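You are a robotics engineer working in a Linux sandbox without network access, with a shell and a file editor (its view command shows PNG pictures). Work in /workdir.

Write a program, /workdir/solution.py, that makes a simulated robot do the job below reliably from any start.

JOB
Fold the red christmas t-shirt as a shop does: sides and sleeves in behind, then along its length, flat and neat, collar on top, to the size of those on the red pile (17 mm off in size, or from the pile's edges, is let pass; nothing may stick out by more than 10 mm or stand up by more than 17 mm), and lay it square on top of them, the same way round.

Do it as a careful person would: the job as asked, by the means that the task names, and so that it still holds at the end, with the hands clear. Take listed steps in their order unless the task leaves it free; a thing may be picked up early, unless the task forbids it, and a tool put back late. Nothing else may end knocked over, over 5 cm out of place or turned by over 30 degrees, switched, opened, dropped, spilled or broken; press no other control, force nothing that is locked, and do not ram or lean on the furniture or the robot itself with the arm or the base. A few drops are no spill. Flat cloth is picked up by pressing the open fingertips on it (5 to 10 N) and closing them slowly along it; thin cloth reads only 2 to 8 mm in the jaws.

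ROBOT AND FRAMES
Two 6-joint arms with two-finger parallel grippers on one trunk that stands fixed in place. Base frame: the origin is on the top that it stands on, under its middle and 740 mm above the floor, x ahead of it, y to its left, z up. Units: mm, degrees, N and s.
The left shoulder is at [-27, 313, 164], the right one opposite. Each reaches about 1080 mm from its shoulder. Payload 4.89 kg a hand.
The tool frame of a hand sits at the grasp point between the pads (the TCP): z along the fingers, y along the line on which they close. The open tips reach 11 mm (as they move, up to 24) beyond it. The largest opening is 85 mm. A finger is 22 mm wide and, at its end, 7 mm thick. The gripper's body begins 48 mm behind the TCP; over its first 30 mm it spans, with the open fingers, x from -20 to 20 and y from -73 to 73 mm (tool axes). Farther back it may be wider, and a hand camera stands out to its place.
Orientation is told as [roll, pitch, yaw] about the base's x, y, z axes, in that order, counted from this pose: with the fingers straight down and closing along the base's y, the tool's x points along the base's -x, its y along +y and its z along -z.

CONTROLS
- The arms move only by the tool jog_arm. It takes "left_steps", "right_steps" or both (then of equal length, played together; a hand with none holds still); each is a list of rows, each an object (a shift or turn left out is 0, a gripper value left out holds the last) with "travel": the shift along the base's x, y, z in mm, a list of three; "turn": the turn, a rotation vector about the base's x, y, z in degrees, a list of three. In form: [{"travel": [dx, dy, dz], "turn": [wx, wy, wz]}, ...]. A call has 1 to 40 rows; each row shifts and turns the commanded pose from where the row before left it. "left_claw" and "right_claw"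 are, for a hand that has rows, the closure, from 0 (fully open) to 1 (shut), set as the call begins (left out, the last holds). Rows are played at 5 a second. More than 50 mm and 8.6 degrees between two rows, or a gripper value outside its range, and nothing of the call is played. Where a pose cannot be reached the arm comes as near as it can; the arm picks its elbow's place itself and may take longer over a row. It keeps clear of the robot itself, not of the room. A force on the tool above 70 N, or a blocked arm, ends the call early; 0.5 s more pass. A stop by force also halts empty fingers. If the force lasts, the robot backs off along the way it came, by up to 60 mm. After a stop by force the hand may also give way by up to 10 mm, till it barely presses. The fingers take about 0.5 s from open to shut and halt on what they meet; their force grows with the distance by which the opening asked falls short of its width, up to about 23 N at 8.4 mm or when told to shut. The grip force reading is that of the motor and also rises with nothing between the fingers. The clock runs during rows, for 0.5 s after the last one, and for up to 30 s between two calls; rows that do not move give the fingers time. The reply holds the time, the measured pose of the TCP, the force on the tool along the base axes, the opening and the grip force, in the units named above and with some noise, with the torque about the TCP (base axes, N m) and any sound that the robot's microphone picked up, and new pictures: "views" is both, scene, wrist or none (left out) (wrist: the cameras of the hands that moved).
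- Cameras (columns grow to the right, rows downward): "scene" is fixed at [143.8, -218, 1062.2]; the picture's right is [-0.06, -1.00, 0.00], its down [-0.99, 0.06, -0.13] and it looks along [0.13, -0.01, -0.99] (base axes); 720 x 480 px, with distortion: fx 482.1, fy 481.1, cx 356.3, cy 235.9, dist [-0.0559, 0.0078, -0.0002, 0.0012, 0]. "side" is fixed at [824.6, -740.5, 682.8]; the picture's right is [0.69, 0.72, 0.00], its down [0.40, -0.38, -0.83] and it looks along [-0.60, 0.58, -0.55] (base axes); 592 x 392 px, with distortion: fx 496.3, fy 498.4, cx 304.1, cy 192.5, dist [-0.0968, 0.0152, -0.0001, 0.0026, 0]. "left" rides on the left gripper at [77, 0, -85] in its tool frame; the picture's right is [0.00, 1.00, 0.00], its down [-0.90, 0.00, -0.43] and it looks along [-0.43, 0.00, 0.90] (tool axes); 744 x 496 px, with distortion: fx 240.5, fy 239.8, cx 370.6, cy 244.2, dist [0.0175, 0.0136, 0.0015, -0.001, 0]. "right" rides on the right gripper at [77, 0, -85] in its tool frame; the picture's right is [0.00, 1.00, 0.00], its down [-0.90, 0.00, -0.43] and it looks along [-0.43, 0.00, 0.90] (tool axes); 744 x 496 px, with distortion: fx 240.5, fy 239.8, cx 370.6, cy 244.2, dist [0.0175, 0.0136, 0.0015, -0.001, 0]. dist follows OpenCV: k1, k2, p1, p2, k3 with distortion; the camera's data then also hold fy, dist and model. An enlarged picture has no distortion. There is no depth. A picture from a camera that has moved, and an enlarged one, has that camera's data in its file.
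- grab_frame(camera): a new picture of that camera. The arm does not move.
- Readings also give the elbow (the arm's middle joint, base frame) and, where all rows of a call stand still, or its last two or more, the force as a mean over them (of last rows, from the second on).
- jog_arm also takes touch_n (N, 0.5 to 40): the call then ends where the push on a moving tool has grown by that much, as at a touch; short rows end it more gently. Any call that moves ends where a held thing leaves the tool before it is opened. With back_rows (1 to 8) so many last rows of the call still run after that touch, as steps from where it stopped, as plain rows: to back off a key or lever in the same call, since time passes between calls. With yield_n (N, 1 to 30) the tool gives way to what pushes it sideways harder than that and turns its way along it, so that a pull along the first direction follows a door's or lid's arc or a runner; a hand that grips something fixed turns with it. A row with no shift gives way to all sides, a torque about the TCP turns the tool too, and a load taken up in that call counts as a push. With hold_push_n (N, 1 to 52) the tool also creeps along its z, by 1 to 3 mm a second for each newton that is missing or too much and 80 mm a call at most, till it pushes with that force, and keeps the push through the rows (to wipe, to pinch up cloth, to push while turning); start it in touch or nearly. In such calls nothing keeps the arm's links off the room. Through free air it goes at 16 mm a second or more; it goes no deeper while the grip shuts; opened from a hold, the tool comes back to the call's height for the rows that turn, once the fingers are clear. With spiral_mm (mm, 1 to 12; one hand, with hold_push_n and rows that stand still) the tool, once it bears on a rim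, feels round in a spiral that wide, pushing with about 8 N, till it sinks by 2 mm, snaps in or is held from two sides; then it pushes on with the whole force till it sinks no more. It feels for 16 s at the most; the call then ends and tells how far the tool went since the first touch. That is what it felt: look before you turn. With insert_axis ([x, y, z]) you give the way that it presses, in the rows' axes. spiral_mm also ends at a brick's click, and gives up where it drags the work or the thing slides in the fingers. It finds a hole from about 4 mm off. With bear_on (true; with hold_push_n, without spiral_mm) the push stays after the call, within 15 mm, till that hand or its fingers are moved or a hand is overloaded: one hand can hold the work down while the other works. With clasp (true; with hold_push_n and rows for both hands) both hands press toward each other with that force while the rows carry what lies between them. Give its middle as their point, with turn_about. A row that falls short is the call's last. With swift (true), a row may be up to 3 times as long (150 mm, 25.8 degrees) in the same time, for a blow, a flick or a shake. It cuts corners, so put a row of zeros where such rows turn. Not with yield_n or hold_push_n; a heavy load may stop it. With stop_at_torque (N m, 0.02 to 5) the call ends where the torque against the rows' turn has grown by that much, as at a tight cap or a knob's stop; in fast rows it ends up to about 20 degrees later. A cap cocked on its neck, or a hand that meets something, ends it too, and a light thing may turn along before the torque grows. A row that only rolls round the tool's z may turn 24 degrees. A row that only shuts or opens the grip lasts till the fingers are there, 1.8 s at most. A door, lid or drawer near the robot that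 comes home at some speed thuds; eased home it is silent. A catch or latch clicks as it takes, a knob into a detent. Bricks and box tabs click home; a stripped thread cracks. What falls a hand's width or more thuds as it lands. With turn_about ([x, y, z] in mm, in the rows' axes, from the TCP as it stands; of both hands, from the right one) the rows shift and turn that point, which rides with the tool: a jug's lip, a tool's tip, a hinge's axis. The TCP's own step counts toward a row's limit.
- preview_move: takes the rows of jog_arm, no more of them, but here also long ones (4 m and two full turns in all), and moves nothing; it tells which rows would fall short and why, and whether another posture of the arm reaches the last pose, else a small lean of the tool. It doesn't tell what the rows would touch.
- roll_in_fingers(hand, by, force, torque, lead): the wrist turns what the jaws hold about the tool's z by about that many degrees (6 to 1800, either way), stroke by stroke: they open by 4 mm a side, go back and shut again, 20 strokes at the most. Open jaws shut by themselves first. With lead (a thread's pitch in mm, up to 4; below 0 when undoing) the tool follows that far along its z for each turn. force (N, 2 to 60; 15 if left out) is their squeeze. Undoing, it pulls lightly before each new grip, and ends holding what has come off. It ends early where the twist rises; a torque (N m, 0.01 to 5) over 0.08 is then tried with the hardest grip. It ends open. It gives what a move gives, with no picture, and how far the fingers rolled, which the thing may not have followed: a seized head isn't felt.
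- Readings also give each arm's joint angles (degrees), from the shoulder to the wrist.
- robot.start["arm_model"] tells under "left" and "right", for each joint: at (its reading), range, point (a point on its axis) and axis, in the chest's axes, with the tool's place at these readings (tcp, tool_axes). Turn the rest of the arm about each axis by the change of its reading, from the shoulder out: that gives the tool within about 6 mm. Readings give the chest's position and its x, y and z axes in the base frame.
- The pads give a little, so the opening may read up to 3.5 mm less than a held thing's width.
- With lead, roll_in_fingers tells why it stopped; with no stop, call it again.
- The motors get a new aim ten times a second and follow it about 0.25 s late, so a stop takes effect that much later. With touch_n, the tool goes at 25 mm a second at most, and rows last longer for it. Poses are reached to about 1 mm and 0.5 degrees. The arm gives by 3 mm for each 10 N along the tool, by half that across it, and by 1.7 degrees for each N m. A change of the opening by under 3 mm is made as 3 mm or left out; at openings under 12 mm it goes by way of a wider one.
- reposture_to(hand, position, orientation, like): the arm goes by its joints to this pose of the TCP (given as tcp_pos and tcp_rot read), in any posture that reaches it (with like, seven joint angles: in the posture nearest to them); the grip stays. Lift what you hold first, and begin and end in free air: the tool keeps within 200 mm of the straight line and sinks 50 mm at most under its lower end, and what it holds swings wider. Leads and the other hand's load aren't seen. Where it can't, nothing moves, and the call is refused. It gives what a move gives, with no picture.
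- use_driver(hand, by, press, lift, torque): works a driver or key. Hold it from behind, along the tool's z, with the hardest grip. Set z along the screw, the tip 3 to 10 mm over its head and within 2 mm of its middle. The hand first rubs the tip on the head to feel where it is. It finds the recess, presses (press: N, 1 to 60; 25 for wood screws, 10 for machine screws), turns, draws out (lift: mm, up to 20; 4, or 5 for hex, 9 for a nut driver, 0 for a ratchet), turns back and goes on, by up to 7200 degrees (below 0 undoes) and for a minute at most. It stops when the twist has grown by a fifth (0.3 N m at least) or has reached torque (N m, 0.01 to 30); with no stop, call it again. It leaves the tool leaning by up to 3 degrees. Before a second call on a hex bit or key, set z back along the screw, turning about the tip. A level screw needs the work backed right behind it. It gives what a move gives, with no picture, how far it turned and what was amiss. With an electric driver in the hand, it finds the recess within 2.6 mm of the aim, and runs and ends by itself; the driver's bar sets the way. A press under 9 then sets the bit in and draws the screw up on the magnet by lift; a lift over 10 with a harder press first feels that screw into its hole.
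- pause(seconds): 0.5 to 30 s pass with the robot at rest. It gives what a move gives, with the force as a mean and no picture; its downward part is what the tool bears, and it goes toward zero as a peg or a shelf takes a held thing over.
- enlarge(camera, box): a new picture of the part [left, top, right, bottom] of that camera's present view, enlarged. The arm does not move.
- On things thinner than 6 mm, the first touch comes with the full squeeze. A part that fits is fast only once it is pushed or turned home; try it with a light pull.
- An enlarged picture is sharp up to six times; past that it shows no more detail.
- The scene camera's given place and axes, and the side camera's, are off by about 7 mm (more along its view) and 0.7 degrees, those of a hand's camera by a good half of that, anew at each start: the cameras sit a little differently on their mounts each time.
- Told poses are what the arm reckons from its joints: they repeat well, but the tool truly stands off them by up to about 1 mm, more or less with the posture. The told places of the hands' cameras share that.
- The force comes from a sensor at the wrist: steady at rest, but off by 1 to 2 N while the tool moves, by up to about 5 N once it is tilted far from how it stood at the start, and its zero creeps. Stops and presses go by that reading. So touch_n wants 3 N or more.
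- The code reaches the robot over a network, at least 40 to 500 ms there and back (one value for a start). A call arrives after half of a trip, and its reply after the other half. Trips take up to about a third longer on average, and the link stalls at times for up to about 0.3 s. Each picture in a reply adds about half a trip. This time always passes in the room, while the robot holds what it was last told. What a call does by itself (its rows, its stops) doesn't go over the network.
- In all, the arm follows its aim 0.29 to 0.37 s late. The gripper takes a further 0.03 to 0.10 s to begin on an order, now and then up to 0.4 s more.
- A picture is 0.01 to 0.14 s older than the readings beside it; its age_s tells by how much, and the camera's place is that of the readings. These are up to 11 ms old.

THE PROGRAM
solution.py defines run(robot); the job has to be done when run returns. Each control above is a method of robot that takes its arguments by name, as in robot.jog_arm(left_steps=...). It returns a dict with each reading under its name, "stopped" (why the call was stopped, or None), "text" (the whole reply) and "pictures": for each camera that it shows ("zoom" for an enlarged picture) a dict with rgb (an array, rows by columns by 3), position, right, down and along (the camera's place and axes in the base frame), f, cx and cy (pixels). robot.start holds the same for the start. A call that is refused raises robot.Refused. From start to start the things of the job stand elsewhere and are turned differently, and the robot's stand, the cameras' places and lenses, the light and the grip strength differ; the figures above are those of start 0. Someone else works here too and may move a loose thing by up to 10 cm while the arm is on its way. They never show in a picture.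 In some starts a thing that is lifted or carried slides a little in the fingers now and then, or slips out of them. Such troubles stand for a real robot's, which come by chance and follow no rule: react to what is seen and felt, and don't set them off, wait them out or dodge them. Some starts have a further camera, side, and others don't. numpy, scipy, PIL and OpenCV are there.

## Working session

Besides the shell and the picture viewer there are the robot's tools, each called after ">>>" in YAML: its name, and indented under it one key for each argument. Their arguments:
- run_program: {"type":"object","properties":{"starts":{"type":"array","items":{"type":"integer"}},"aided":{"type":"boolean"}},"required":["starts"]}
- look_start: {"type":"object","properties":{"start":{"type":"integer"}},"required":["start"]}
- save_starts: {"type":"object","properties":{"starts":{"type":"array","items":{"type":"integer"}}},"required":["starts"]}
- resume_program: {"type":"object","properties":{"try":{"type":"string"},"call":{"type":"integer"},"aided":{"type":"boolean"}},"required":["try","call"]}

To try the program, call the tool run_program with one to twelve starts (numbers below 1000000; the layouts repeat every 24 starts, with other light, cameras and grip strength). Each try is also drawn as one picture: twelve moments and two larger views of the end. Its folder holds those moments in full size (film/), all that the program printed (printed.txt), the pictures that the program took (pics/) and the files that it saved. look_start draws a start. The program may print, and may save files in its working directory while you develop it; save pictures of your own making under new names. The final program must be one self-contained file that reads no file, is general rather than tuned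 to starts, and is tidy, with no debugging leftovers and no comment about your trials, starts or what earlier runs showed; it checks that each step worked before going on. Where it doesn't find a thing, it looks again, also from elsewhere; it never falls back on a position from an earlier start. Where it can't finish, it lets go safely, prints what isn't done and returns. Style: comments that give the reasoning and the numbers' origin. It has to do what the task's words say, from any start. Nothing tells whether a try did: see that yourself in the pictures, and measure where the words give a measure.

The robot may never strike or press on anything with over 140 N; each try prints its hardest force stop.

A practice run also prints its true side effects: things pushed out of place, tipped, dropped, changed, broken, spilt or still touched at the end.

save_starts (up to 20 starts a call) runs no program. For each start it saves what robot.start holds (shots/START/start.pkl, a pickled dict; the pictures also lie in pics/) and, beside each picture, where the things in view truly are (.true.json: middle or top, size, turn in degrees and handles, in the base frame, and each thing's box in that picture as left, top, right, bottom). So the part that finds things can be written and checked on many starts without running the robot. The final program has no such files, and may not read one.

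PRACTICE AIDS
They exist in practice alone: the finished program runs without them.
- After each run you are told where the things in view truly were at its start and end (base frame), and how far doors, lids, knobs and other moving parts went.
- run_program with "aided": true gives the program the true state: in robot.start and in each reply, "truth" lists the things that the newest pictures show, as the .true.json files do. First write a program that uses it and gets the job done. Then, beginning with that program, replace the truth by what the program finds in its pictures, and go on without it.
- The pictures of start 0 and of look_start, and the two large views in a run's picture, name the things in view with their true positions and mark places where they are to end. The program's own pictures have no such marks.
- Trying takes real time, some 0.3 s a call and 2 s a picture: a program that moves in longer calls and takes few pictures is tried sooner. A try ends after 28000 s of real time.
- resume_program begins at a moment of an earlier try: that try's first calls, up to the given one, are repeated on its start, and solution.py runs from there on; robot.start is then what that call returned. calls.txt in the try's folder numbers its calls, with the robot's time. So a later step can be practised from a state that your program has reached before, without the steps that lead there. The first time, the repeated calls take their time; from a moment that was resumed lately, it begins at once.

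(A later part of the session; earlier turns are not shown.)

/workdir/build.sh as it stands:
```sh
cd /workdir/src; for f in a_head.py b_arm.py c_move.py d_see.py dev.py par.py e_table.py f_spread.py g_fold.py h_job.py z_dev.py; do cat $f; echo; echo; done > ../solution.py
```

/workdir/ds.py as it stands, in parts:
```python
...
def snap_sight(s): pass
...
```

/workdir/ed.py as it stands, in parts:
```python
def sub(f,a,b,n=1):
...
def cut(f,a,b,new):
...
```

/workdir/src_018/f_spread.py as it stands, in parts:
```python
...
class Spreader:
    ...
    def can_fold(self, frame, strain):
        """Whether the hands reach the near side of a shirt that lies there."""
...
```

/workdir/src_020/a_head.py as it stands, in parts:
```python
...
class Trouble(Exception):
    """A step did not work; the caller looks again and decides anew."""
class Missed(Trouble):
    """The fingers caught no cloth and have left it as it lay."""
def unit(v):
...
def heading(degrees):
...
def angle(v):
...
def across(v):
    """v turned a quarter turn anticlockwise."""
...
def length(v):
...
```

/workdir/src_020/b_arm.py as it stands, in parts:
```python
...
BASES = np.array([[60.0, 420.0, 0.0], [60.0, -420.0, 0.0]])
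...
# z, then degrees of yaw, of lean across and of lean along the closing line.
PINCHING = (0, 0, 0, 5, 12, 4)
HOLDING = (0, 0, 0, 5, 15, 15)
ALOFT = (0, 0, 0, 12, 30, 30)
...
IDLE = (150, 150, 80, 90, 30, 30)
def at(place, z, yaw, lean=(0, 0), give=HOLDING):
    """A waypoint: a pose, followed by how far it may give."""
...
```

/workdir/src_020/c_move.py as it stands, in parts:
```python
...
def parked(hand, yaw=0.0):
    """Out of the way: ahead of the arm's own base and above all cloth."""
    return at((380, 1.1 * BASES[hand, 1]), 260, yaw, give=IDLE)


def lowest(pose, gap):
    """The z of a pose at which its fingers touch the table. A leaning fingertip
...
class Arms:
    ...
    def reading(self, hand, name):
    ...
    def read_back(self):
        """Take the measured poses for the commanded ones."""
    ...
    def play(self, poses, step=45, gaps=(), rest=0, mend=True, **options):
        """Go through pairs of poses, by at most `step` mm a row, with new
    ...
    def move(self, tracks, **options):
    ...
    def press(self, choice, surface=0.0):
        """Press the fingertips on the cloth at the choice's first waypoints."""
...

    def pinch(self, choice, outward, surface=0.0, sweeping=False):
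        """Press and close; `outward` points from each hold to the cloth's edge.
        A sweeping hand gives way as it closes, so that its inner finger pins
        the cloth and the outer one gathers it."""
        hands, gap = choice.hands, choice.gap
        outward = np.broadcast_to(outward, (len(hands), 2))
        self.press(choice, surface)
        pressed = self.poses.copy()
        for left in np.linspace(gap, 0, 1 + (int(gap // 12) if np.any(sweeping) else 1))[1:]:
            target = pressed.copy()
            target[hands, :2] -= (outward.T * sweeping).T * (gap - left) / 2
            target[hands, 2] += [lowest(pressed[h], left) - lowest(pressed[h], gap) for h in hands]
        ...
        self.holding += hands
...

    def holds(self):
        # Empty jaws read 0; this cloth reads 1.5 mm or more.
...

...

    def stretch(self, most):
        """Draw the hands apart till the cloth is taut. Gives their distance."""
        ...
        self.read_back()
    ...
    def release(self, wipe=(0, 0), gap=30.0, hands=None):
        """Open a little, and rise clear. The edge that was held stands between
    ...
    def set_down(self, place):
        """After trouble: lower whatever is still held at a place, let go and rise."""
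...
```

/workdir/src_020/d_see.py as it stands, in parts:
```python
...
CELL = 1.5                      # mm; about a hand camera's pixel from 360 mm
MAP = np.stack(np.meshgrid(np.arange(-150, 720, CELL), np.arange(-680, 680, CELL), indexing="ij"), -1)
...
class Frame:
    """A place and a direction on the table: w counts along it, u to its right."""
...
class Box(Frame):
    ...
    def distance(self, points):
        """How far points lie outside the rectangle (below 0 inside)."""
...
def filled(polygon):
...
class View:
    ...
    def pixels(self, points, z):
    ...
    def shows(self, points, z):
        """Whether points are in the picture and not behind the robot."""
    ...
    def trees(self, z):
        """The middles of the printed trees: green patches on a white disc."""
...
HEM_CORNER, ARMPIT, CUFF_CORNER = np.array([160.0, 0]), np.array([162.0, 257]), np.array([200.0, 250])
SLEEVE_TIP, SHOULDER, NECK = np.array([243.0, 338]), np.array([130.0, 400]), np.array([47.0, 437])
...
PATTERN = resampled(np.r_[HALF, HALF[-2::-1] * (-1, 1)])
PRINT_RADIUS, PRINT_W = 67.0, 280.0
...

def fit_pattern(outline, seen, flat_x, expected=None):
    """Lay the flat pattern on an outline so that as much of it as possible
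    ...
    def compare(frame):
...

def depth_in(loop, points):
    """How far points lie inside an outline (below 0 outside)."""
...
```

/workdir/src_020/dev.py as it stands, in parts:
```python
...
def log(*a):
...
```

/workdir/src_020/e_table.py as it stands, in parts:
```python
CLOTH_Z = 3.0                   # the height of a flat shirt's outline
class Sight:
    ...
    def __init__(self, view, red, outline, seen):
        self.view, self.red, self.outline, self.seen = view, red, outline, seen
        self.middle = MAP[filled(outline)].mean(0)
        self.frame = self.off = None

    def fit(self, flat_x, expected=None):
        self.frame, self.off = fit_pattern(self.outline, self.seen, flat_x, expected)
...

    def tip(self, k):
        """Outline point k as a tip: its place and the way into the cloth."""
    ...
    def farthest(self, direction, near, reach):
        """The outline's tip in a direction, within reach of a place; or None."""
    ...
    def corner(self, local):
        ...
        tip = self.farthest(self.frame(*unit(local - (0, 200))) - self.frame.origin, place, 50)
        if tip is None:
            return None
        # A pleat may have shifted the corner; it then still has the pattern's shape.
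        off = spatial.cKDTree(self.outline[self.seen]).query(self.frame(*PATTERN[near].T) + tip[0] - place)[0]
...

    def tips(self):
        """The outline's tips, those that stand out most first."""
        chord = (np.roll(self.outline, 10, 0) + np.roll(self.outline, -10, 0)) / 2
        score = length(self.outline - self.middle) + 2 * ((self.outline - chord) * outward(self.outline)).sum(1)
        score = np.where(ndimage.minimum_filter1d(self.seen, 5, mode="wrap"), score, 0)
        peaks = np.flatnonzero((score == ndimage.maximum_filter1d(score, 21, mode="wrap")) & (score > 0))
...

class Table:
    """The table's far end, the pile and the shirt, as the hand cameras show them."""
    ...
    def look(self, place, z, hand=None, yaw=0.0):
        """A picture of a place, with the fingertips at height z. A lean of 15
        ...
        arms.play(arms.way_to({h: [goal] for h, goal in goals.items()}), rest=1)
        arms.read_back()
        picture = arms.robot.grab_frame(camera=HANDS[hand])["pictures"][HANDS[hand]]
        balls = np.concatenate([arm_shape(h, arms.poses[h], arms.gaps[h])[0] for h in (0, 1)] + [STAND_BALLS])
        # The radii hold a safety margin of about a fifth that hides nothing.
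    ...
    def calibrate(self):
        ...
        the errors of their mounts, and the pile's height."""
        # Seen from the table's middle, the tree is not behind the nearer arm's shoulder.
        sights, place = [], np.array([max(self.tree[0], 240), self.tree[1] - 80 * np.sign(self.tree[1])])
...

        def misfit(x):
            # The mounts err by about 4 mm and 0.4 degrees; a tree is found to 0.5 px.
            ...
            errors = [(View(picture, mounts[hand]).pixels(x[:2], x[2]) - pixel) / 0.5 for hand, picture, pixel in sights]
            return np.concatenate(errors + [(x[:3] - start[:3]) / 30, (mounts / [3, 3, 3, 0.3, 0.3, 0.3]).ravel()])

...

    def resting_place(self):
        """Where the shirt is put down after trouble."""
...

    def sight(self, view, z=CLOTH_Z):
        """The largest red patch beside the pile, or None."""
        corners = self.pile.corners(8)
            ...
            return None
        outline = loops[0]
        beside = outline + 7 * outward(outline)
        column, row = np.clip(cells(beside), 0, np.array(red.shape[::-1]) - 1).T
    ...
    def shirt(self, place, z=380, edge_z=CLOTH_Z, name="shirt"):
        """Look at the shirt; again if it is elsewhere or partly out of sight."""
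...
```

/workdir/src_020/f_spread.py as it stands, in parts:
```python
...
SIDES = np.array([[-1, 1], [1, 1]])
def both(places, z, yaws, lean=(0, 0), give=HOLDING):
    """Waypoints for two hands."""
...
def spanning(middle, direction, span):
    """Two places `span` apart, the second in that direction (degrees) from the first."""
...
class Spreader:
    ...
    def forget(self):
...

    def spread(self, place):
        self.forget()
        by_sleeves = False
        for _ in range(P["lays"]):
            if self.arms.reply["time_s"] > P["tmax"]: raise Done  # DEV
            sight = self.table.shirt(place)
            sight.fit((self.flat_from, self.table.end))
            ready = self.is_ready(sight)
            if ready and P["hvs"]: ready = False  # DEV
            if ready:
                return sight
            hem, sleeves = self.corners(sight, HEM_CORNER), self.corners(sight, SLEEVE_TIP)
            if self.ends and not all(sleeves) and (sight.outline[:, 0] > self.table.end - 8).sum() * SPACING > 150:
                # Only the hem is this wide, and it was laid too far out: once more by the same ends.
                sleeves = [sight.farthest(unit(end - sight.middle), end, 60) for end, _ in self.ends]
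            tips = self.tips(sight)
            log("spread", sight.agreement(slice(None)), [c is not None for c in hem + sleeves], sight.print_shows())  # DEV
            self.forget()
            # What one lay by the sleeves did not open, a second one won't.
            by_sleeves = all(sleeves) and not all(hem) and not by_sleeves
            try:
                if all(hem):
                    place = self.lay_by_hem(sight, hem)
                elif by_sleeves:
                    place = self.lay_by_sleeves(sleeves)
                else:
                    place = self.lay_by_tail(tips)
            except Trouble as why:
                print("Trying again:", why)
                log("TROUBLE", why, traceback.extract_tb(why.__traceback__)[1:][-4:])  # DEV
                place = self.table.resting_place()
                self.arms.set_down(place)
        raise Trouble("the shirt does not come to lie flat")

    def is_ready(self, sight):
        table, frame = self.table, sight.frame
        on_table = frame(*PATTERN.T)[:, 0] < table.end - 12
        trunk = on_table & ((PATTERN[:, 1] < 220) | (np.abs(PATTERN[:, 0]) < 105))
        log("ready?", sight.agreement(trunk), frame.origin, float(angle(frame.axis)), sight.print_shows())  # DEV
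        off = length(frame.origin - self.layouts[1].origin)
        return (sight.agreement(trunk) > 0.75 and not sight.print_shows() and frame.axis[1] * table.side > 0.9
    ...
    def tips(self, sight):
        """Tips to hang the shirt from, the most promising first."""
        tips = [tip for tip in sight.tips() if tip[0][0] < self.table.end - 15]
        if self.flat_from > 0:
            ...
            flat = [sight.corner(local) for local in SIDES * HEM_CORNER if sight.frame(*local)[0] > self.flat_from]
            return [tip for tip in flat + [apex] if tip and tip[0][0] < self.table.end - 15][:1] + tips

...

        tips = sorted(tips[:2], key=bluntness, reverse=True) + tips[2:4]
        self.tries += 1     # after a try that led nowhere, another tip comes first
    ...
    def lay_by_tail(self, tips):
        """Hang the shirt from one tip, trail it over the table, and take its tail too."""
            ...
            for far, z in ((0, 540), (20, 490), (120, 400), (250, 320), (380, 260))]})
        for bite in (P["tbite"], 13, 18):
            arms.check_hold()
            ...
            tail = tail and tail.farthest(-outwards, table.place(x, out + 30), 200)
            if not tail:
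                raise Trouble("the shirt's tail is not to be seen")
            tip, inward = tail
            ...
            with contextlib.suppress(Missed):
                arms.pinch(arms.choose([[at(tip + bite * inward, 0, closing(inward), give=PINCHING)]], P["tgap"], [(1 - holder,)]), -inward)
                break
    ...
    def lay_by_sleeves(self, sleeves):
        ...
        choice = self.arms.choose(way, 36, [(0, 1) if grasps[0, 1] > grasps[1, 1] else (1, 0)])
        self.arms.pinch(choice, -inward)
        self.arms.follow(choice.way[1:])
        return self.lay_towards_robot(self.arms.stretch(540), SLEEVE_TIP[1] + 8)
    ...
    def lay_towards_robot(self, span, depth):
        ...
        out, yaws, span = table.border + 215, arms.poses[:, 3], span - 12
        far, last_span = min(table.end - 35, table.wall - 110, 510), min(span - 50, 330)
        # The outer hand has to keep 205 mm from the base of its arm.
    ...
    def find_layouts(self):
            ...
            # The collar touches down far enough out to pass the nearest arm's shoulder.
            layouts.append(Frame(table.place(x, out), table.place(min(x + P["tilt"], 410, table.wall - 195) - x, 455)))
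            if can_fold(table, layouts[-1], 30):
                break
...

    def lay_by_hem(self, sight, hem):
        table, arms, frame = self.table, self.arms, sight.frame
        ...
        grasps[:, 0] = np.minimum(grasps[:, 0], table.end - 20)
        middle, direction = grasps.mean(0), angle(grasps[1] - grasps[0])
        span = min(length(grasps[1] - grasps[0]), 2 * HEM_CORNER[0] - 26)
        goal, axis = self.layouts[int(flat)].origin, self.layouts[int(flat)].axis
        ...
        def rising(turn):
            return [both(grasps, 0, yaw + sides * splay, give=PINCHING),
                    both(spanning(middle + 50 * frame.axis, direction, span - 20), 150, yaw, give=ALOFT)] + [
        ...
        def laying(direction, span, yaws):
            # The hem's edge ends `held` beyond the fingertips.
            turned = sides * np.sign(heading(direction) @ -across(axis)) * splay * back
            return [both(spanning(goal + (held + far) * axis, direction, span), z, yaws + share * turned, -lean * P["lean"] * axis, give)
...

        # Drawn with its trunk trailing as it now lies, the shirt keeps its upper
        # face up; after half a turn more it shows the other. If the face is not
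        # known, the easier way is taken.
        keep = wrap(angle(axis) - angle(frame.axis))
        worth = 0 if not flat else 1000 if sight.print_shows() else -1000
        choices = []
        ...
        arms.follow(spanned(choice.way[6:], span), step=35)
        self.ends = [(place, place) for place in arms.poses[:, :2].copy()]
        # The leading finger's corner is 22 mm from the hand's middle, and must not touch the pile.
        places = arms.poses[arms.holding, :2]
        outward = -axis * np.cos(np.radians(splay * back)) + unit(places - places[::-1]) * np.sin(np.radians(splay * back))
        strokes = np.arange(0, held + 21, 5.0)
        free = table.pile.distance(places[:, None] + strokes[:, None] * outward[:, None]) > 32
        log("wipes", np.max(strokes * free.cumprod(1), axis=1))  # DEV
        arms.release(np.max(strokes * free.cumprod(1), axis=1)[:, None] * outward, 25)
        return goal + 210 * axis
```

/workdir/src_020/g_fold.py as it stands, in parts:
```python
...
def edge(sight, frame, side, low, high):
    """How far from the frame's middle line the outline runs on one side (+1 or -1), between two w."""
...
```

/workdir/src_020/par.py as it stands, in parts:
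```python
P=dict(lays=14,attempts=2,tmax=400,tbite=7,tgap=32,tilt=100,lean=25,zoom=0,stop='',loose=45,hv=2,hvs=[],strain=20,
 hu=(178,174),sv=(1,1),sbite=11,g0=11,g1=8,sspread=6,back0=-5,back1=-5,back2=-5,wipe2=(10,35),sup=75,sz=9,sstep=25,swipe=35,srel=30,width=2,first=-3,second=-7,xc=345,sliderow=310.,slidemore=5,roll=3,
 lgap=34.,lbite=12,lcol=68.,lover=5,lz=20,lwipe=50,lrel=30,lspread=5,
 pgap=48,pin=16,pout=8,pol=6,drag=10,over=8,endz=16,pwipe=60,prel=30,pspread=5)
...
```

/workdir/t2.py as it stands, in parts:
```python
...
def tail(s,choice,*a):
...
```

View /workdir/v/m.png

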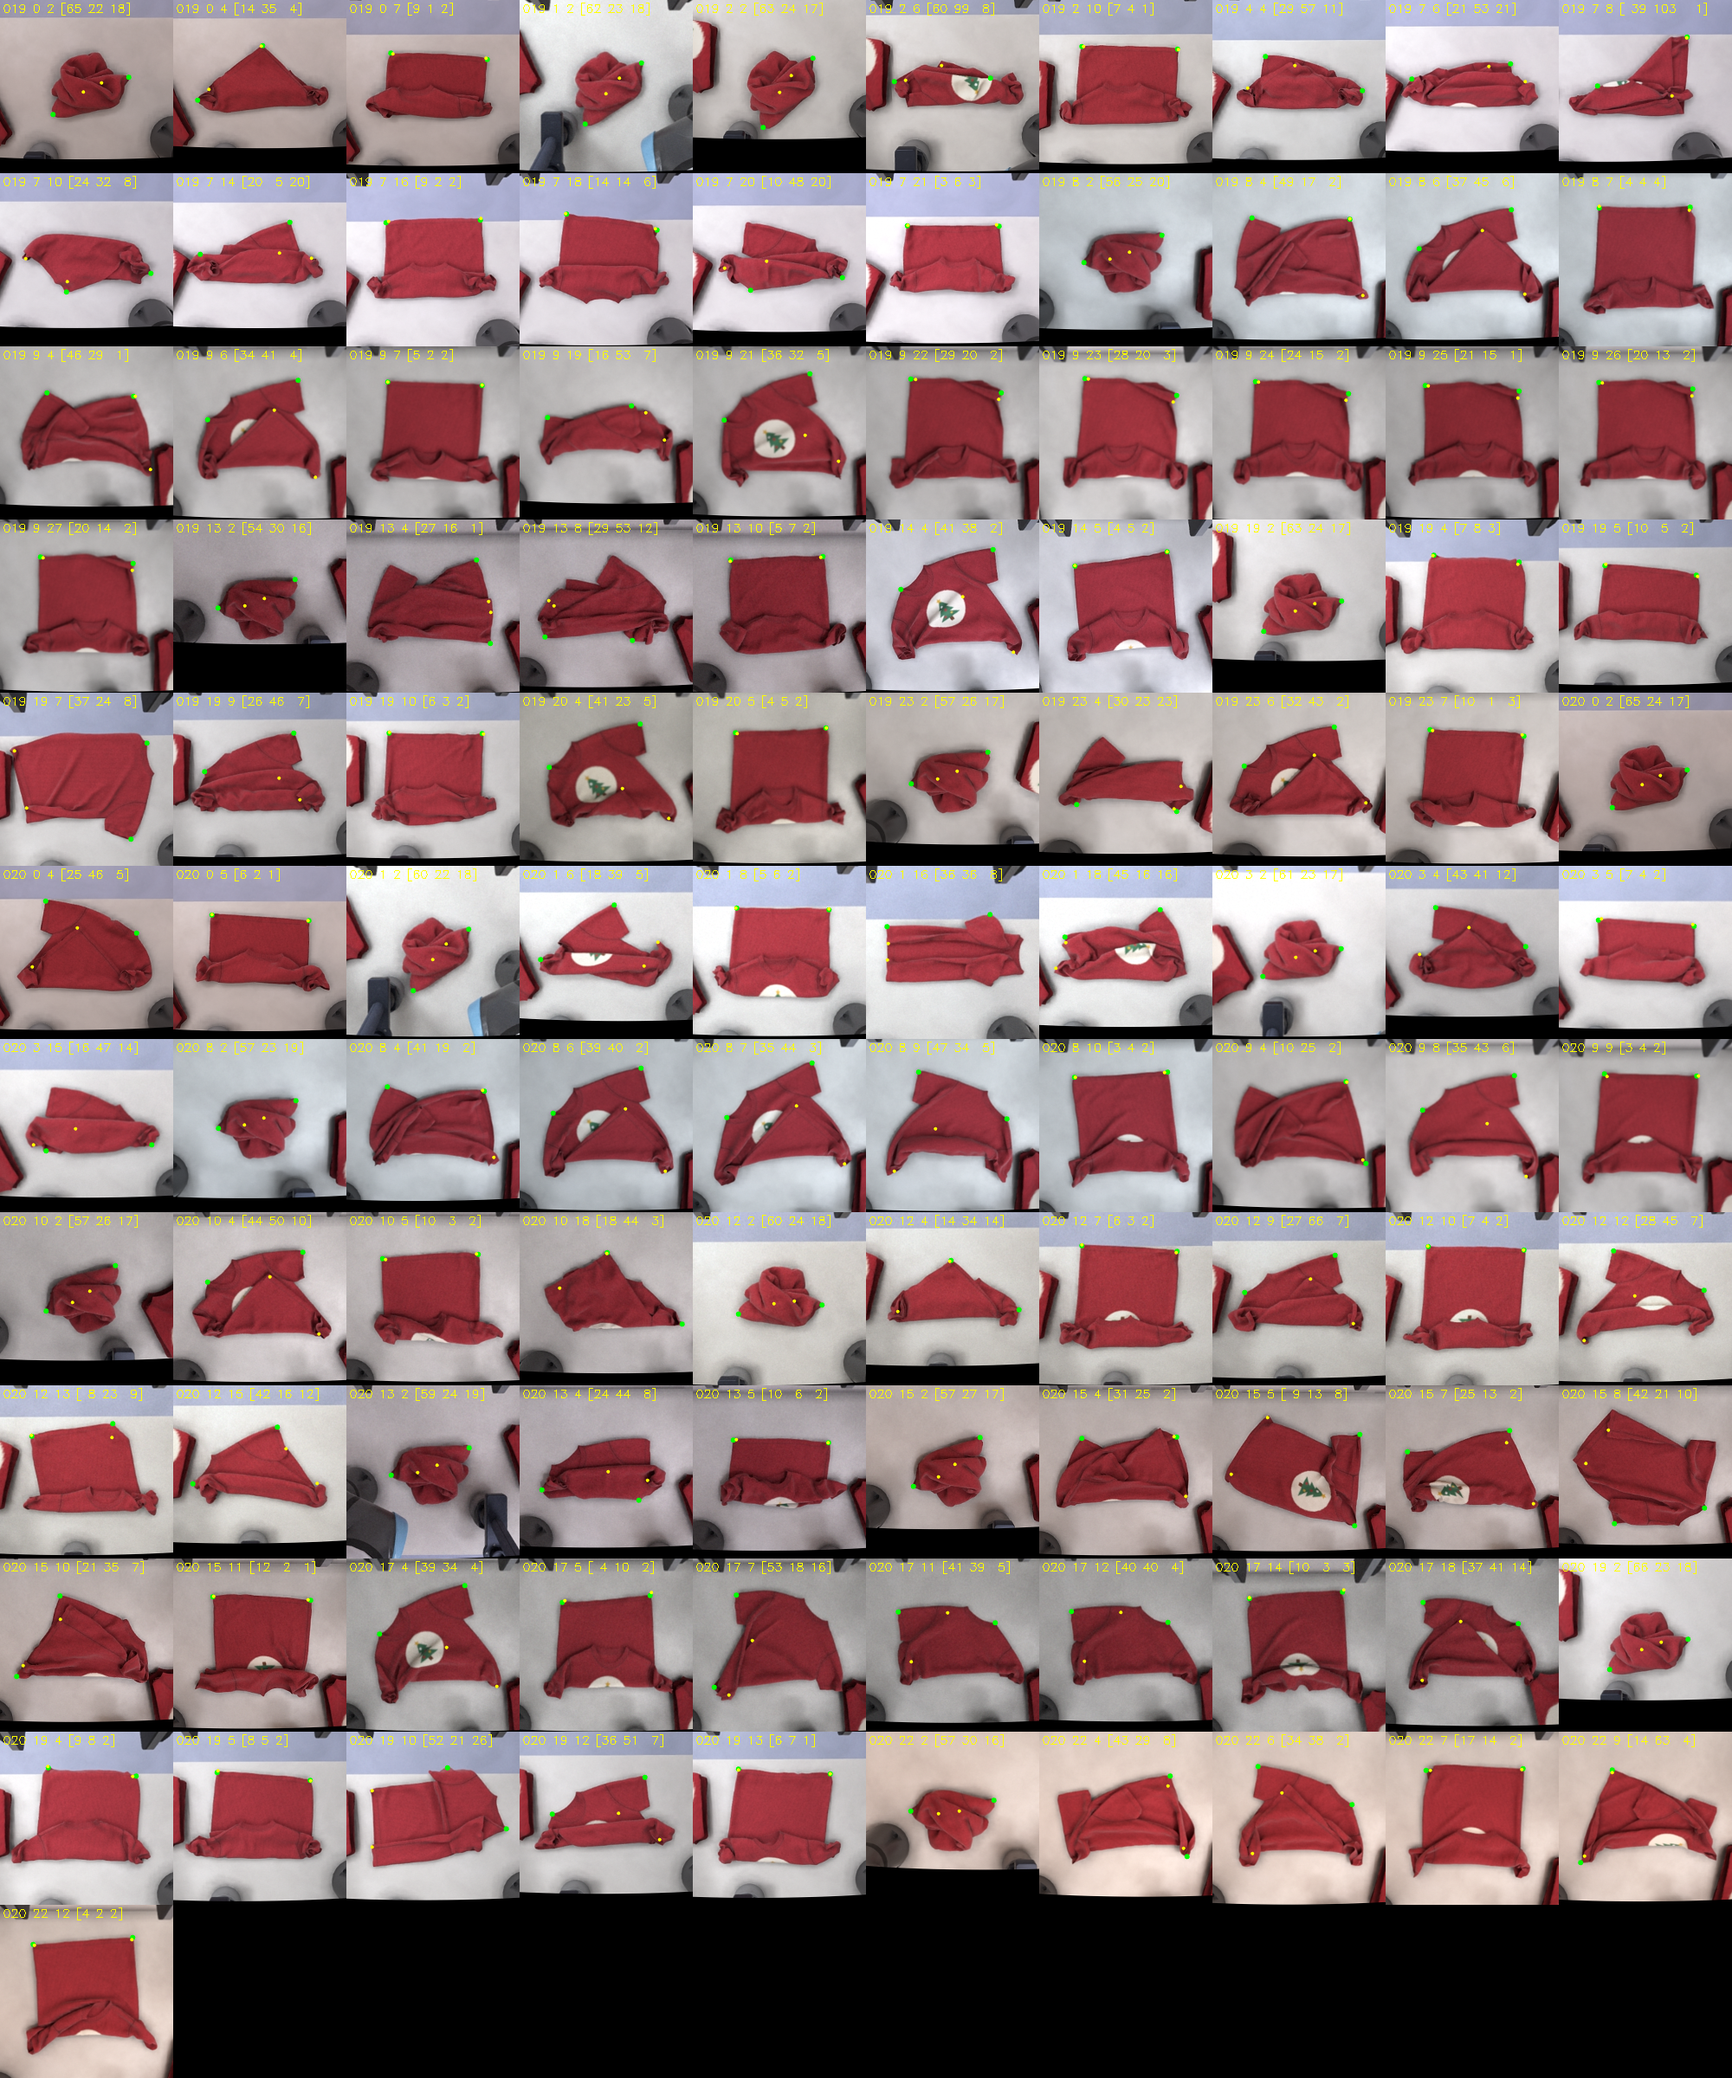

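```bash
cd /workdir; cat > e11.py <<'EOF'
from ed import *
# ---------------- arm / move
sub('b_arm.py','PINCHING = (0, 0, 0, 5, 12, 4)','PINCHING = (0, 0, 0, 5, 12, 3)')
sub('c_move.py','''    """Out of the way: ahead of the arm's own base and above all cloth."""
    return at((380, 1.1 * BASES[hand, 1]), 260, yaw, give=IDLE)''','''    """Out of the way: ahead of the arm's own base and above all cloth, and so
    far out that its shoulder is swung away from the table's middle."""
    return at((340, 1.35 * BASES[hand, 1]), 260, yaw, give=IDLE)''')
cut('c_move.py','    def pinch(self, choice','    def holds(self)','''    def pinch(self, choice, outward, surface=0.0, sweeping=False, least=0.8):
        """Press and close; `outward` points from each hold to the cloth's edge.
        A sweeping hand gives way as it closes, so that its inner finger pins
        the cloth and the outer one gathers it. The jaws have to read `least`."""
        hands, gap = choice.hands, choice.gap
        outward = np.broadcast_to(outward, (len(hands), 2))
        pressed = self.poses.copy()
        for left in np.linspace(gap, 0, 1 + (int(gap // 12) if sweeping else 1))[1:]:
            target = pressed.copy()
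            target[hands, :2] -= outward * sweeping * (gap - left) / 2
            target[hands, 2] += [lowest(pressed[h], left) - lowest(pressed[h], gap) for h in hands]
            self.play([target], gaps={h: left for h in hands}, rest=3 * (left == 0))
        self.holding += hands
        if not self.holds(least):
            self.release(max(gap, 30) * outward, hands=hands)
            raise Missed("the fingers did not catch the cloth")

''')
sub('c_move.py','''def pinch(self, choice, outward, surface=0.0, sweeping=False, least=0.8):
        """Press and close; `outward` points''','''def pinch(self, choice, outward, surface=0.0, sweeping=False, least=0.8):
        """Press and close; `outward` points''')
sub('c_move.py','''        pressed = self.poses.copy()
        for left in np''','''        self.press(choice, surface)
        pressed = self.poses.copy()
        for left in np''')
cut('c_move.py','    def holds(self)','    def stretch(','''    def holds(self, least=0.8):
        # Empty jaws read 0; this cloth reads 1.5 mm or more.
        return all(self.reading(h, "finger_gap") > least for h in self.holding)

    def check_hold(self, least=0.8):
        if not self.holds(least):
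            raise Trouble("the cloth has slipped from a hand")

    def follow(self, way, least=0.8, **options):
        """Carry the cloth through pairs of waypoints."""
        self.move(dict(enumerate(zip(*way))), **options)
        self.check_hold(least)

''')
# ---------------- seeing
cut('d_see.py','def fit_pattern(','def depth_in(','')
cut('d_see.py','    def fit(self, flat_x','    def tip(self, k)','''    def compare(self, model, frame):
        """For each point of a model outline: its place, the nearest point of
        this outline, and how far off that is (99 if it is no such edge)."""
        points = frame(*model.T)
        off, nearest = self.tree.query(points)
        facing = ((frame(*outward(model).T) - frame.origin) * self.normals[nearest]).sum(1)
        return points, nearest, np.where(self.seen[nearest] & (facing > 0.7), off, 99)

    def settle(self, model, frame, part=1.0):
        """Shift and turn a frame till that part of the model lies on the outline."""
        for tolerance in (20, 14, 10, 7, 7):
            points, nearest, off = self.compare(model, frame)
            weight, normal = part * np.exp(-(off / tolerance) ** 2 / 2), self.normals[nearest]
            middle = np.average(points, 0, part + np.zeros(len(points)))
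            rows = np.c_[normal, (across(points - middle) * normal).sum(1) / 200]
            error = ((self.outline[nearest] - points) * normal).sum(1)
            step = np.linalg.solve((rows.T * weight) @ rows + 0.5 * np.eye(3), (rows.T * weight) @ error)
            frame = Frame(frame.origin + step[:2] + across(frame.origin - middle) * step[2] / 200,
                          frame.axis + across(frame.axis) * step[2] / 200)
        return frame

    def guesses(self):
        """Frames in which 160 mm of the outline look like the pattern round a corner."""
        window, count = np.arange(-20, 21), len(self.outline)
        pieces = (self.outline @ (1, 1j))[(np.arange(count)[:, None] + window) % count]
        middles = pieces.mean(1)
        pieces = pieces - middles[:, None]
        for corner in [c * (side, 1) for c in (HEM_CORNER, SLEEVE_TIP, NECK) for side in (-1, 1)]:
            piece = (PATTERN @ (1, 1j))[(np.argmin(length(PATTERN - corner)) + window) % len(PATTERN)]
            match = pieces @ np.conj(piece - piece.mean())
            misfit = (np.abs(pieces) ** 2).sum(1) - 2 * np.abs(match)
            dips = np.flatnonzero(misfit == ndimage.minimum_filter1d(misfit, 15, mode="wrap"))
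            for k in dips[np.argsort(misfit[dips])][:4]:
                turn = match[k] / abs(match[k])
                origin = middles[k] - turn * piece.mean()
                yield Frame((origin.real, origin.imag), (-turn.imag, turn.real))

    def fit(self, flat_x, guesses):
        """Lay the flat pattern on the outline so that as much of it as possible
        agrees. Only between the two flat_x need the cloth lie flat."""
        self.seen = self.seen & (self.outline[:, 0] > flat_x[0])

        def score(frame):
            points, _, off = self.compare(PATTERN, frame)
            stray = depth_in(PATTERN, frame.local(self.outline)) < -25
            missing = (depth_in(self.outline, points) < -20) & (points[:, 0] > flat_x[0] + 30) & (points[:, 0] < flat_x[1])
            return np.exp(-(off / 8) ** 2 / 2).sum() - 0.3 * stray.sum() - 0.4 * missing.sum()

        self.frame = max((self.settle(PATTERN, guess) for guess in guesses), key=score)
        self.off = self.compare(PATTERN, self.frame)[2]
        snap_sight(self)  # DEV

    def agreement(self, part):
        """The share of a part of the pattern that the outline follows."""
        return (self.off[part] < 9).sum() / max(len(self.off[part]), 1)

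    def print_shows(self, frame):
        """Whether the cloth is not all red where the print would be."""
        inside = ndimage.binary_erosion(filled(self.outline), iterations=5)
        inside &= length(MAP - frame(0, PRINT_W)) < PRINT_RADIUS + 10
        return (inside & ~self.red).sum() * CELL ** 2 > 120

    def hem(self):
        """A straight edge from whose ends two sides run off squarely, the
        trunk's width apart, can only be the hem. Gives those ends, or None."""
        line, count = self.outline, len(self.outline)
        sharp = self.sharpness(8)
        corners = np.flatnonzero((sharp == ndimage.maximum_filter1d(sharp, 13, mode="wrap")) & (sharp > 7))
        found = []
        for i, j in itertools.permutations(corners, 2):
            frame = Frame(line[i], across(line[j] - line[i]))
            bow = np.abs(frame.local(line[np.arange(i, i + (j - i) % count) % count])[:, 1]).max()
            sides = np.array([frame.local(line[k % count]) for k in (i - np.arange(8, 26), j + np.arange(8, 26))])
            slant = np.abs(angle(sides[:, -1] - sides[:, 0]) - 90).max()
            width = np.diff(sides[..., 0].mean(1))[0]
            # Room is left for a turned corner, and for pleats along the trunk.
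            if bow < 32 and slant < 25 and -30 < width - 2 * HEM_CORNER[0] < 12:
                found.append((bow + slant, i, j))
        return line[list(min(found)[1:])] if found else None

    def sharpness(self, reach):
        """How far each point stands out from the chord between its neighbours."""
        chord = (np.roll(self.outline, reach, 0) + np.roll(self.outline, -reach, 0)) / 2
        return ((self.outline - chord) * self.normals).sum(1)

''')
sub('d_see.py','''        self.middle = MAP[filled(outline)].mean(0)
''','''        self.middle = MAP[filled(outline)].mean(0)
        self.tree, self.normals = spatial.cKDTree(outline), outward(outline)
''')
sub('d_see.py','self.tree, self.normals = ','self.search, self.normals = ')
sub('d_see.py','self.tree.query(points)','self.search.query(points)')
sub('d_see.py','''        chord = (np.roll(self.outline, 10, 0) + np.roll(self.outline, -10, 0)) / 2
        score = length(self.outline - self.middle) + 2 * ((self.outline - chord) * outward(self.outline)).sum(1)
''','''        score = length(self.outline - self.middle) + 2 * self.sharpness(10)
''')
sub('d_see.py','''        if tip is None:
            return None
        # A pleat''','''        if tip is None or not self.seen.any():
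            return None
        # A pleat''')
# ---------------- table
sub('e_table.py','''        arms.read_back()
        picture = arms.robot''','''        return self.view(hand)

    def view(self, hand):
        """A picture from where that hand is now."""
        arms = self.arms
        arms.read_back()
        picture = arms.robot''')
sub('e_table.py','''        arms.read_back()
        picture = arms.robot''','''        picture = arms.robot''')
sub('e_table.py','''rest=1)
        return self.view''','''rest=1)
        arms.read_back()
        return self.view''')
cut('e_table.py','''        # Seen from the table's middle''','        def misfit','''        # Near the robot, the tree is hidden from some sides by an arm's shoulder.
        sights, inwards = [], -np.sign(self.tree[1])
        stations = ((90, 320, 0, 80), (0, 220, -60, 180), (0, 220, -60, -20), (-90, 320, 0, 80),
                    (0, 300, -120, 80), (45, 260, -40, 120), (-45, 260, -40, 120), (0, 380, -100, 0))
        for hand in (0, 1):
            count = len(sights)
            for yaw, z, ahead, aside in stations:
                place = np.array([max(self.tree[0], 220) + ahead, self.tree[1] + inwards * aside])
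                with contextlib.suppress(Trouble):
                    view = self.look(place, z, hand, yaw * (1, -1)[hand])
                    sights += [(hand, view.picture, np.array(view.pixels(tree, self.top)))
                               for tree in view.trees(self.top) if length(tree - self.tree) < 30
                               and view.shows(tree + 32 * heading(np.arange(0.0, 360, 45)), self.top).all()]
                if len(sights) >= count + 4:
                    break

''')
sub('e_table.py','[(x[:3] - start[:3]) / 30,','[(x[:3] - start[:3]) / (30, 30, 10),')
sub('e_table.py','''    def sight(self, view, z=CLOTH_Z):
        """The largest red patch beside the pile, or None."""''','''    def sight(self, view, z=CLOTH_Z, near=None):
        """The largest red patch beside the pile, or the one at a place; or None."""''')
sub('e_table.py','''        outline = loops[0]
''','''        outline = loops[0] if near is None else max(loops, key=lambda loop: depth_in(loop, near))
''')
sub('e_table.py','''    def resting_place(self):''','''    def can_pinch(self, places):
        """Whether open fingers (22 mm either way) stay on the table and off the pile."""
        return np.all((self.pile.distance(places) > 32) & (places[..., 0] < self.end - 14))

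    def resting_place(self):''')
# ---------------- spread
cut('f_spread.py','    def spread(self','    def tips(self','''    def spread(self, place):
        """Gives the sight of the shirt as it lies ready for folding."""
        table, last, failures = self.table, None, 0
        self.forget()
        for _ in range(P["lays"]):
            if self.arms.reply["time_s"] > P["tmax"]: raise Done  # DEV
            sight = table.shirt(place)
            sight.fit((self.flat_from, table.end), sight.guesses())
            on_table = sight.frame(*PATTERN.T)[:, 0] < table.end - 12
            trunk = on_table & ((PATTERN[:, 1] < 220) | (np.abs(PATTERN[:, 0]) < 105))
            flat = self.flat_from < 0 and sight.agreement(on_table) > 0.55
            log("ready?", sight.agreement(trunk), sight.agreement(on_table), sight.frame.origin, float(angle(sight.frame.axis)), sight.print_shows(sight.frame))  # DEV
            if flat and sight.agreement(trunk) > 0.75 and self.lies_right(sight):
                return sight
            hem = self.flat_hem(sight) if flat else sight.hem()
            sleeves, tips = self.sleeves(sight), self.tips(sight)
            log("spread", sight.agreement(slice(None)), flat, hem is not None, [c is not None for c in sleeves])  # DEV
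            self.forget()
            try:
                if hem is not None and failures < 3:
                    last, place = "hem", self.lay_by_hem(sight, hem, flat, 4 * failures)
                elif all(sleeves) and last != "sleeves" and not failures:
                    # What one lay by the sleeves did not open, a second one won't.
                    last, place = "sleeves", self.lay_by_sleeves(sleeves)
                else:
                    last, place = "tail", self.lay_by_tail(tips)
                failures = 0
            except Trouble as why:
                print("Trying again:", why)
                log("TROUBLE", why, traceback.extract_tb(why.__traceback__)[1:][-4:])  # DEV
                failures, place = failures + 1, sight.middle if isinstance(why, Missed) else table.resting_place()
                self.arms.set_down(place)
        raise Trouble("the shirt does not come to lie flat")

    def lies_right(self, sight):
        frame = sight.frame
        off = length(frame.origin - self.layouts[1].origin)
        return (not sight.print_shows(frame) and frame.axis[1] * self.table.side > 0.9
                and (off < 30 or off < 70 and can_fold(self.table, frame)))

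    @staticmethod
    def flat_hem(sight):
        """The hem's corners; one that hangs over the table's edge is taken from the pattern."""
        tips = [sight.farthest(sight.frame(*unit(local - (0, 200))) - sight.frame.origin, sight.frame(*local), 50)
                for local in SIDES * HEM_CORNER]
        return np.array([tip[0] if tip else sight.frame(*local) for tip, local in zip(tips, SIDES * HEM_CORNER)])

    def sleeves(self, sight):
        """The sleeves' tips. One counts if it lies flat, or if a hand has just let it go."""
        tips = [None, None]
        for k, local in enumerate(SIDES * SLEEVE_TIP if sight.agreement(slice(None)) > 0.22 else ()):
            place = sight.frame(*local)
            if place[0] > self.flat_from:
                tips[k] = sight.corner(local)
            for end, taut in self.ends if tips[k] is None else ():
                if abs(taut[1] - place[1]) < 60 and -50 < taut[0] - place[0] < 180:
                    tips[k] = sight.farthest(unit(end - sight.middle), end, 60)
        return [tip if tip and self.table.pile.distance(tip[0] + 12 * tip[1]) > 32 else None for tip in tips]

''')
sub('f_spread.py','''[tip for tip in sight.tips() if tip[0][0] < self.table.end - 15]''','''[tip for tip in sight.tips() if self.table.can_pinch(tip[0] + 12 * tip[1])]''')
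sub('f_spread.py','''if tip and tip[0][0] < self.table.end - 15][:1]''','''if tip and self.table.can_pinch(tip[0] + 12 * tip[1])][:1]''')
sub('f_spread.py','''        tips = sorted(tips[:2], key=bluntness''','''        tips = sorted(tips[:2], key=bluntness''')
sub('f_spread.py','''            if not tail:
                raise''','''            if not tail or not table.can_pinch(tail[0] + bite * tail[1]):
                raise''')
sub('f_spread.py','for bite in (P["tbite"], 13, 18):','for bite in (7, 13, 18):')
sub('f_spread.py','P["tgap"]','32')
sub('f_spread.py','min(table.end - 35, table.wall - 110, 510), min(span - 50, 330)','min(table.end - 48, table.wall - 110, 510), min(span - 50, 300)')
sub('f_spread.py','if can_fold(table, layouts[-1], 30):','if can_fold(table, layouts[-1], 8):')
sub('f_spread.py','P["tilt"]','100')
cut('f_spread.py','    def lay_by_hem(','        middle, direction = grasps.mean(0), angle(grasps[1] - grasps[0])\n        span = min(len','''    def lay_by_hem(self, sight, hem, flat, deeper):
        """Hang the shirt from its hem and draw it over the table, face down if that can be told."""
        table, arms, gap, bite = self.table, self.arms, P["hgap"], P["hbite"] + deeper
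        frame = sight.frame if flat else Frame(hem.mean(0), across(hem[1] - hem[0]))
        grasps = hem + bite * frame.axis + np.outer((13, -13), frame.right)
        grasps[:, 0] = np.minimum(grasps[:, 0], table.end - 20)
        if not table.can_pinch(grasps):
            raise Trouble("the hem lies too near the pile")
        held = bite + gap / 2
''')
sub('f_spread.py','yaw + sides * splay, give','yaw, give')
cut('f_spread.py','            turned = sides * np.sign','        # Drawn with its trunk','''            return [both(spanning(goal + (held + far) * axis, direction, span), z, yaws, -lean * axis, give)
                    for far, z, lean, give in ((465, 440, 25, ALOFT), (465, 395, 25, ALOFT), (340, 340, 25, ALOFT),
                                               (170, 190, 20, ALOFT), (50, 50, 12, ALOFT), (0, 8, 7, HOLDING))]

''')
sub('f_spread.py','''        # face up; after half a turn more it shows the other. If the face is not
        # known, the easier way is taken.''','''        # face up; after half a turn more it shows the other. Till it lies flat
        # the print may be covered, and a much easier way is then preferred.''')
sub('f_spread.py','worth = 0 if not flat else 1000 if sight.print_shows() else -1000','worth = (1000 if flat else 10) * (1 if sight.print_shows(frame) else -1)')
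sub('f_spread.py','arms.pinch(choice, -inward)\n        arms.follow([*choice','arms.pinch(choice, -frame.axis)\n        arms.follow([*choice')
cut('f_spread.py','        self.ends = [(place, place)','        return goal + 210','''        # The leading finger's corner is 22 mm from the hand's middle, and must not touch the pile.
        strokes = np.arange(0, held + 21, 5.0)
        free = table.pile.distance(arms.poses[arms.holding, None, :2] - np.outer(strokes, axis)) > 32
        log("wipes", np.max(strokes * free.cumprod(1), axis=1))  # DEV
        arms.release(np.outer(np.max(strokes * free.cumprod(1), axis=1), -axis), 25)
''')
EOF
python3 e11.py; grep -n "loops\[0\]\|def view" -A3 src/e_table.py | head -30; grep -h "TRUTH" runs/019_start{14,20}/log.txt | cut -c1-1500
```

```text
190:        outline = loops[0]
191-        beside = outline + 7 * outward(outline)
192-        column, row = np.clip(cells(beside), 0, np.array(red.shape[::-1]) - 1).T
193-        seen = view.shows(beside, z) & ~pile[row, column] & (outline[:, 0] < self.end - 3)
TRUTH [{'name': 'red christmas t-shirt', 'centre': [236, -276, 56], 'corners': [[120, -215, 59], [175, -395, 58], [358, -337, 57], [305, -154, 46]], 'top_z': 82, 'own_corners': [[311, -211, 52], [322, -281, 51], [256, -296, 64], [269, -279, 62]], 'lies_open': 0.28, 'neck': [340, -250, 45]}, {'name': 'folded red t-shirt', 'centre': [252, -272, 31], 'size': [189, 229, 21], 'yaw': -74, 'tilt': 0, 'foot_top_z': [21, 42]}, {'name': 'folded red t-shirt', 'centre': [261, -261, 10], 'size': [189, 229, 21], 'yaw': -76, 'tilt': 0, 'foot_top_z': [-2, 22]}]
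TRUTH [{'name': 'red christmas t-shirt', 'centre': [256, -226, 54], 'corners': [[139, -172, 51], [201, -352, 49], [381, -281, 52], [325, -108, 42]], 'top_z': 75, 'own_corners': [[338, -167, 56], [342, -243, 54], [265, -220, 51], [266, -152, 58]], 'lies_open': 0.27, 'neck': [347, -174, 59]}, {'name': 'folded red t-shirt', 'centre': [264, -224, 31], 'size': [189, 229, 21], 'yaw': -70, 'tilt': 0, 'foot_top_z': [21, 42]}, {'name': 'folded red t-shirt', 'centre': [272, -215, 10], 'size': [189, 229, 21], 'yaw': -72, 'tilt': 0, 'foot_top_z': [-2, 22]}]Traceback (most recent call last):
  File "/workdir/e11.py", line 49, in <module>
    cut('d_see.py','    def fit(self, flat_x','    def tip(self, k)','''    def compare(self, model, frame):
    ~~~^^^^^^^^^^^^^^^^^^^^^^^^^^^^^^^^^^^^^^^^^^^^^^^^^^^^^^^^^^^^^^^^^^^^^^^^^^^^^^^^^^^^^^^^^^^^^^^^^^^^^
            """For each point of a model outline: its place, the nearest point of
            ^^^^^^^^^^^^^^^^^^^^^^^^^^^^^^^^^^^^^^^^^^^^^^^^^^^^^^^^^^^^^^^^^^^^^
    ...<82 lines>...
    
    
    ''')
    ^^^^
  File "/workdir/ed.py", line 5, in cut
    f='src/'+f; s=open(f).read(); i=s.index(a); j=s.index(b,i) if b else len(s); open(f,'w').write(s[:i]+new+s[j:])
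                                    ~~~~~~~^^^
ValueError: substring not found
```

```bash
cd /workdir; grep -n "^class\|^def\|^CLOTH" src/d_see.py src/e_table.py; rm -r src; cp -r src_020 src; python3 - <<'EOF'
# move Sight into d_see
s=open('/workdir/src/e_table.py').read(); i=s.index('class Table:')
if i>5:
    open('/workdir/src/d_see.py','a').write(s[:i]); open('/workdir/src/e_table.py','w').write(s[i:])
EOF
python3 e11.py; cat build.sh
```

```text
src/d_see.py:10:class Frame:
src/d_see.py:24:class Box(Frame):
src/d_see.py:44:def cells(points):
src/d_see.py:49:def filled(polygon):
src/d_see.py:53:def resampled(loop):
src/d_see.py:63:def outward(loop, reach=2):
src/d_see.py:67:def outlines(mask, least_area):
src/d_see.py:79:def redness(rgb):
src/d_see.py:87:class View:
src/d_see.py:158:def find_pile(view, z):
src/d_see.py:179:def depth_in(loop, points):
src/e_table.py:1:CLOTH_Z = 3.0                   # the height of a flat shirt's outline
src/e_table.py:4:class Sight:
src/e_table.py:57:class Table:
cd /workdir/src; for f in a_head.py b_arm.py c_move.py d_see.py dev.py par.py e_table.py f_spread.py g_fold.py h_job.py z_dev.py; do cat $f; echo; echo; done > ../solution.py
```

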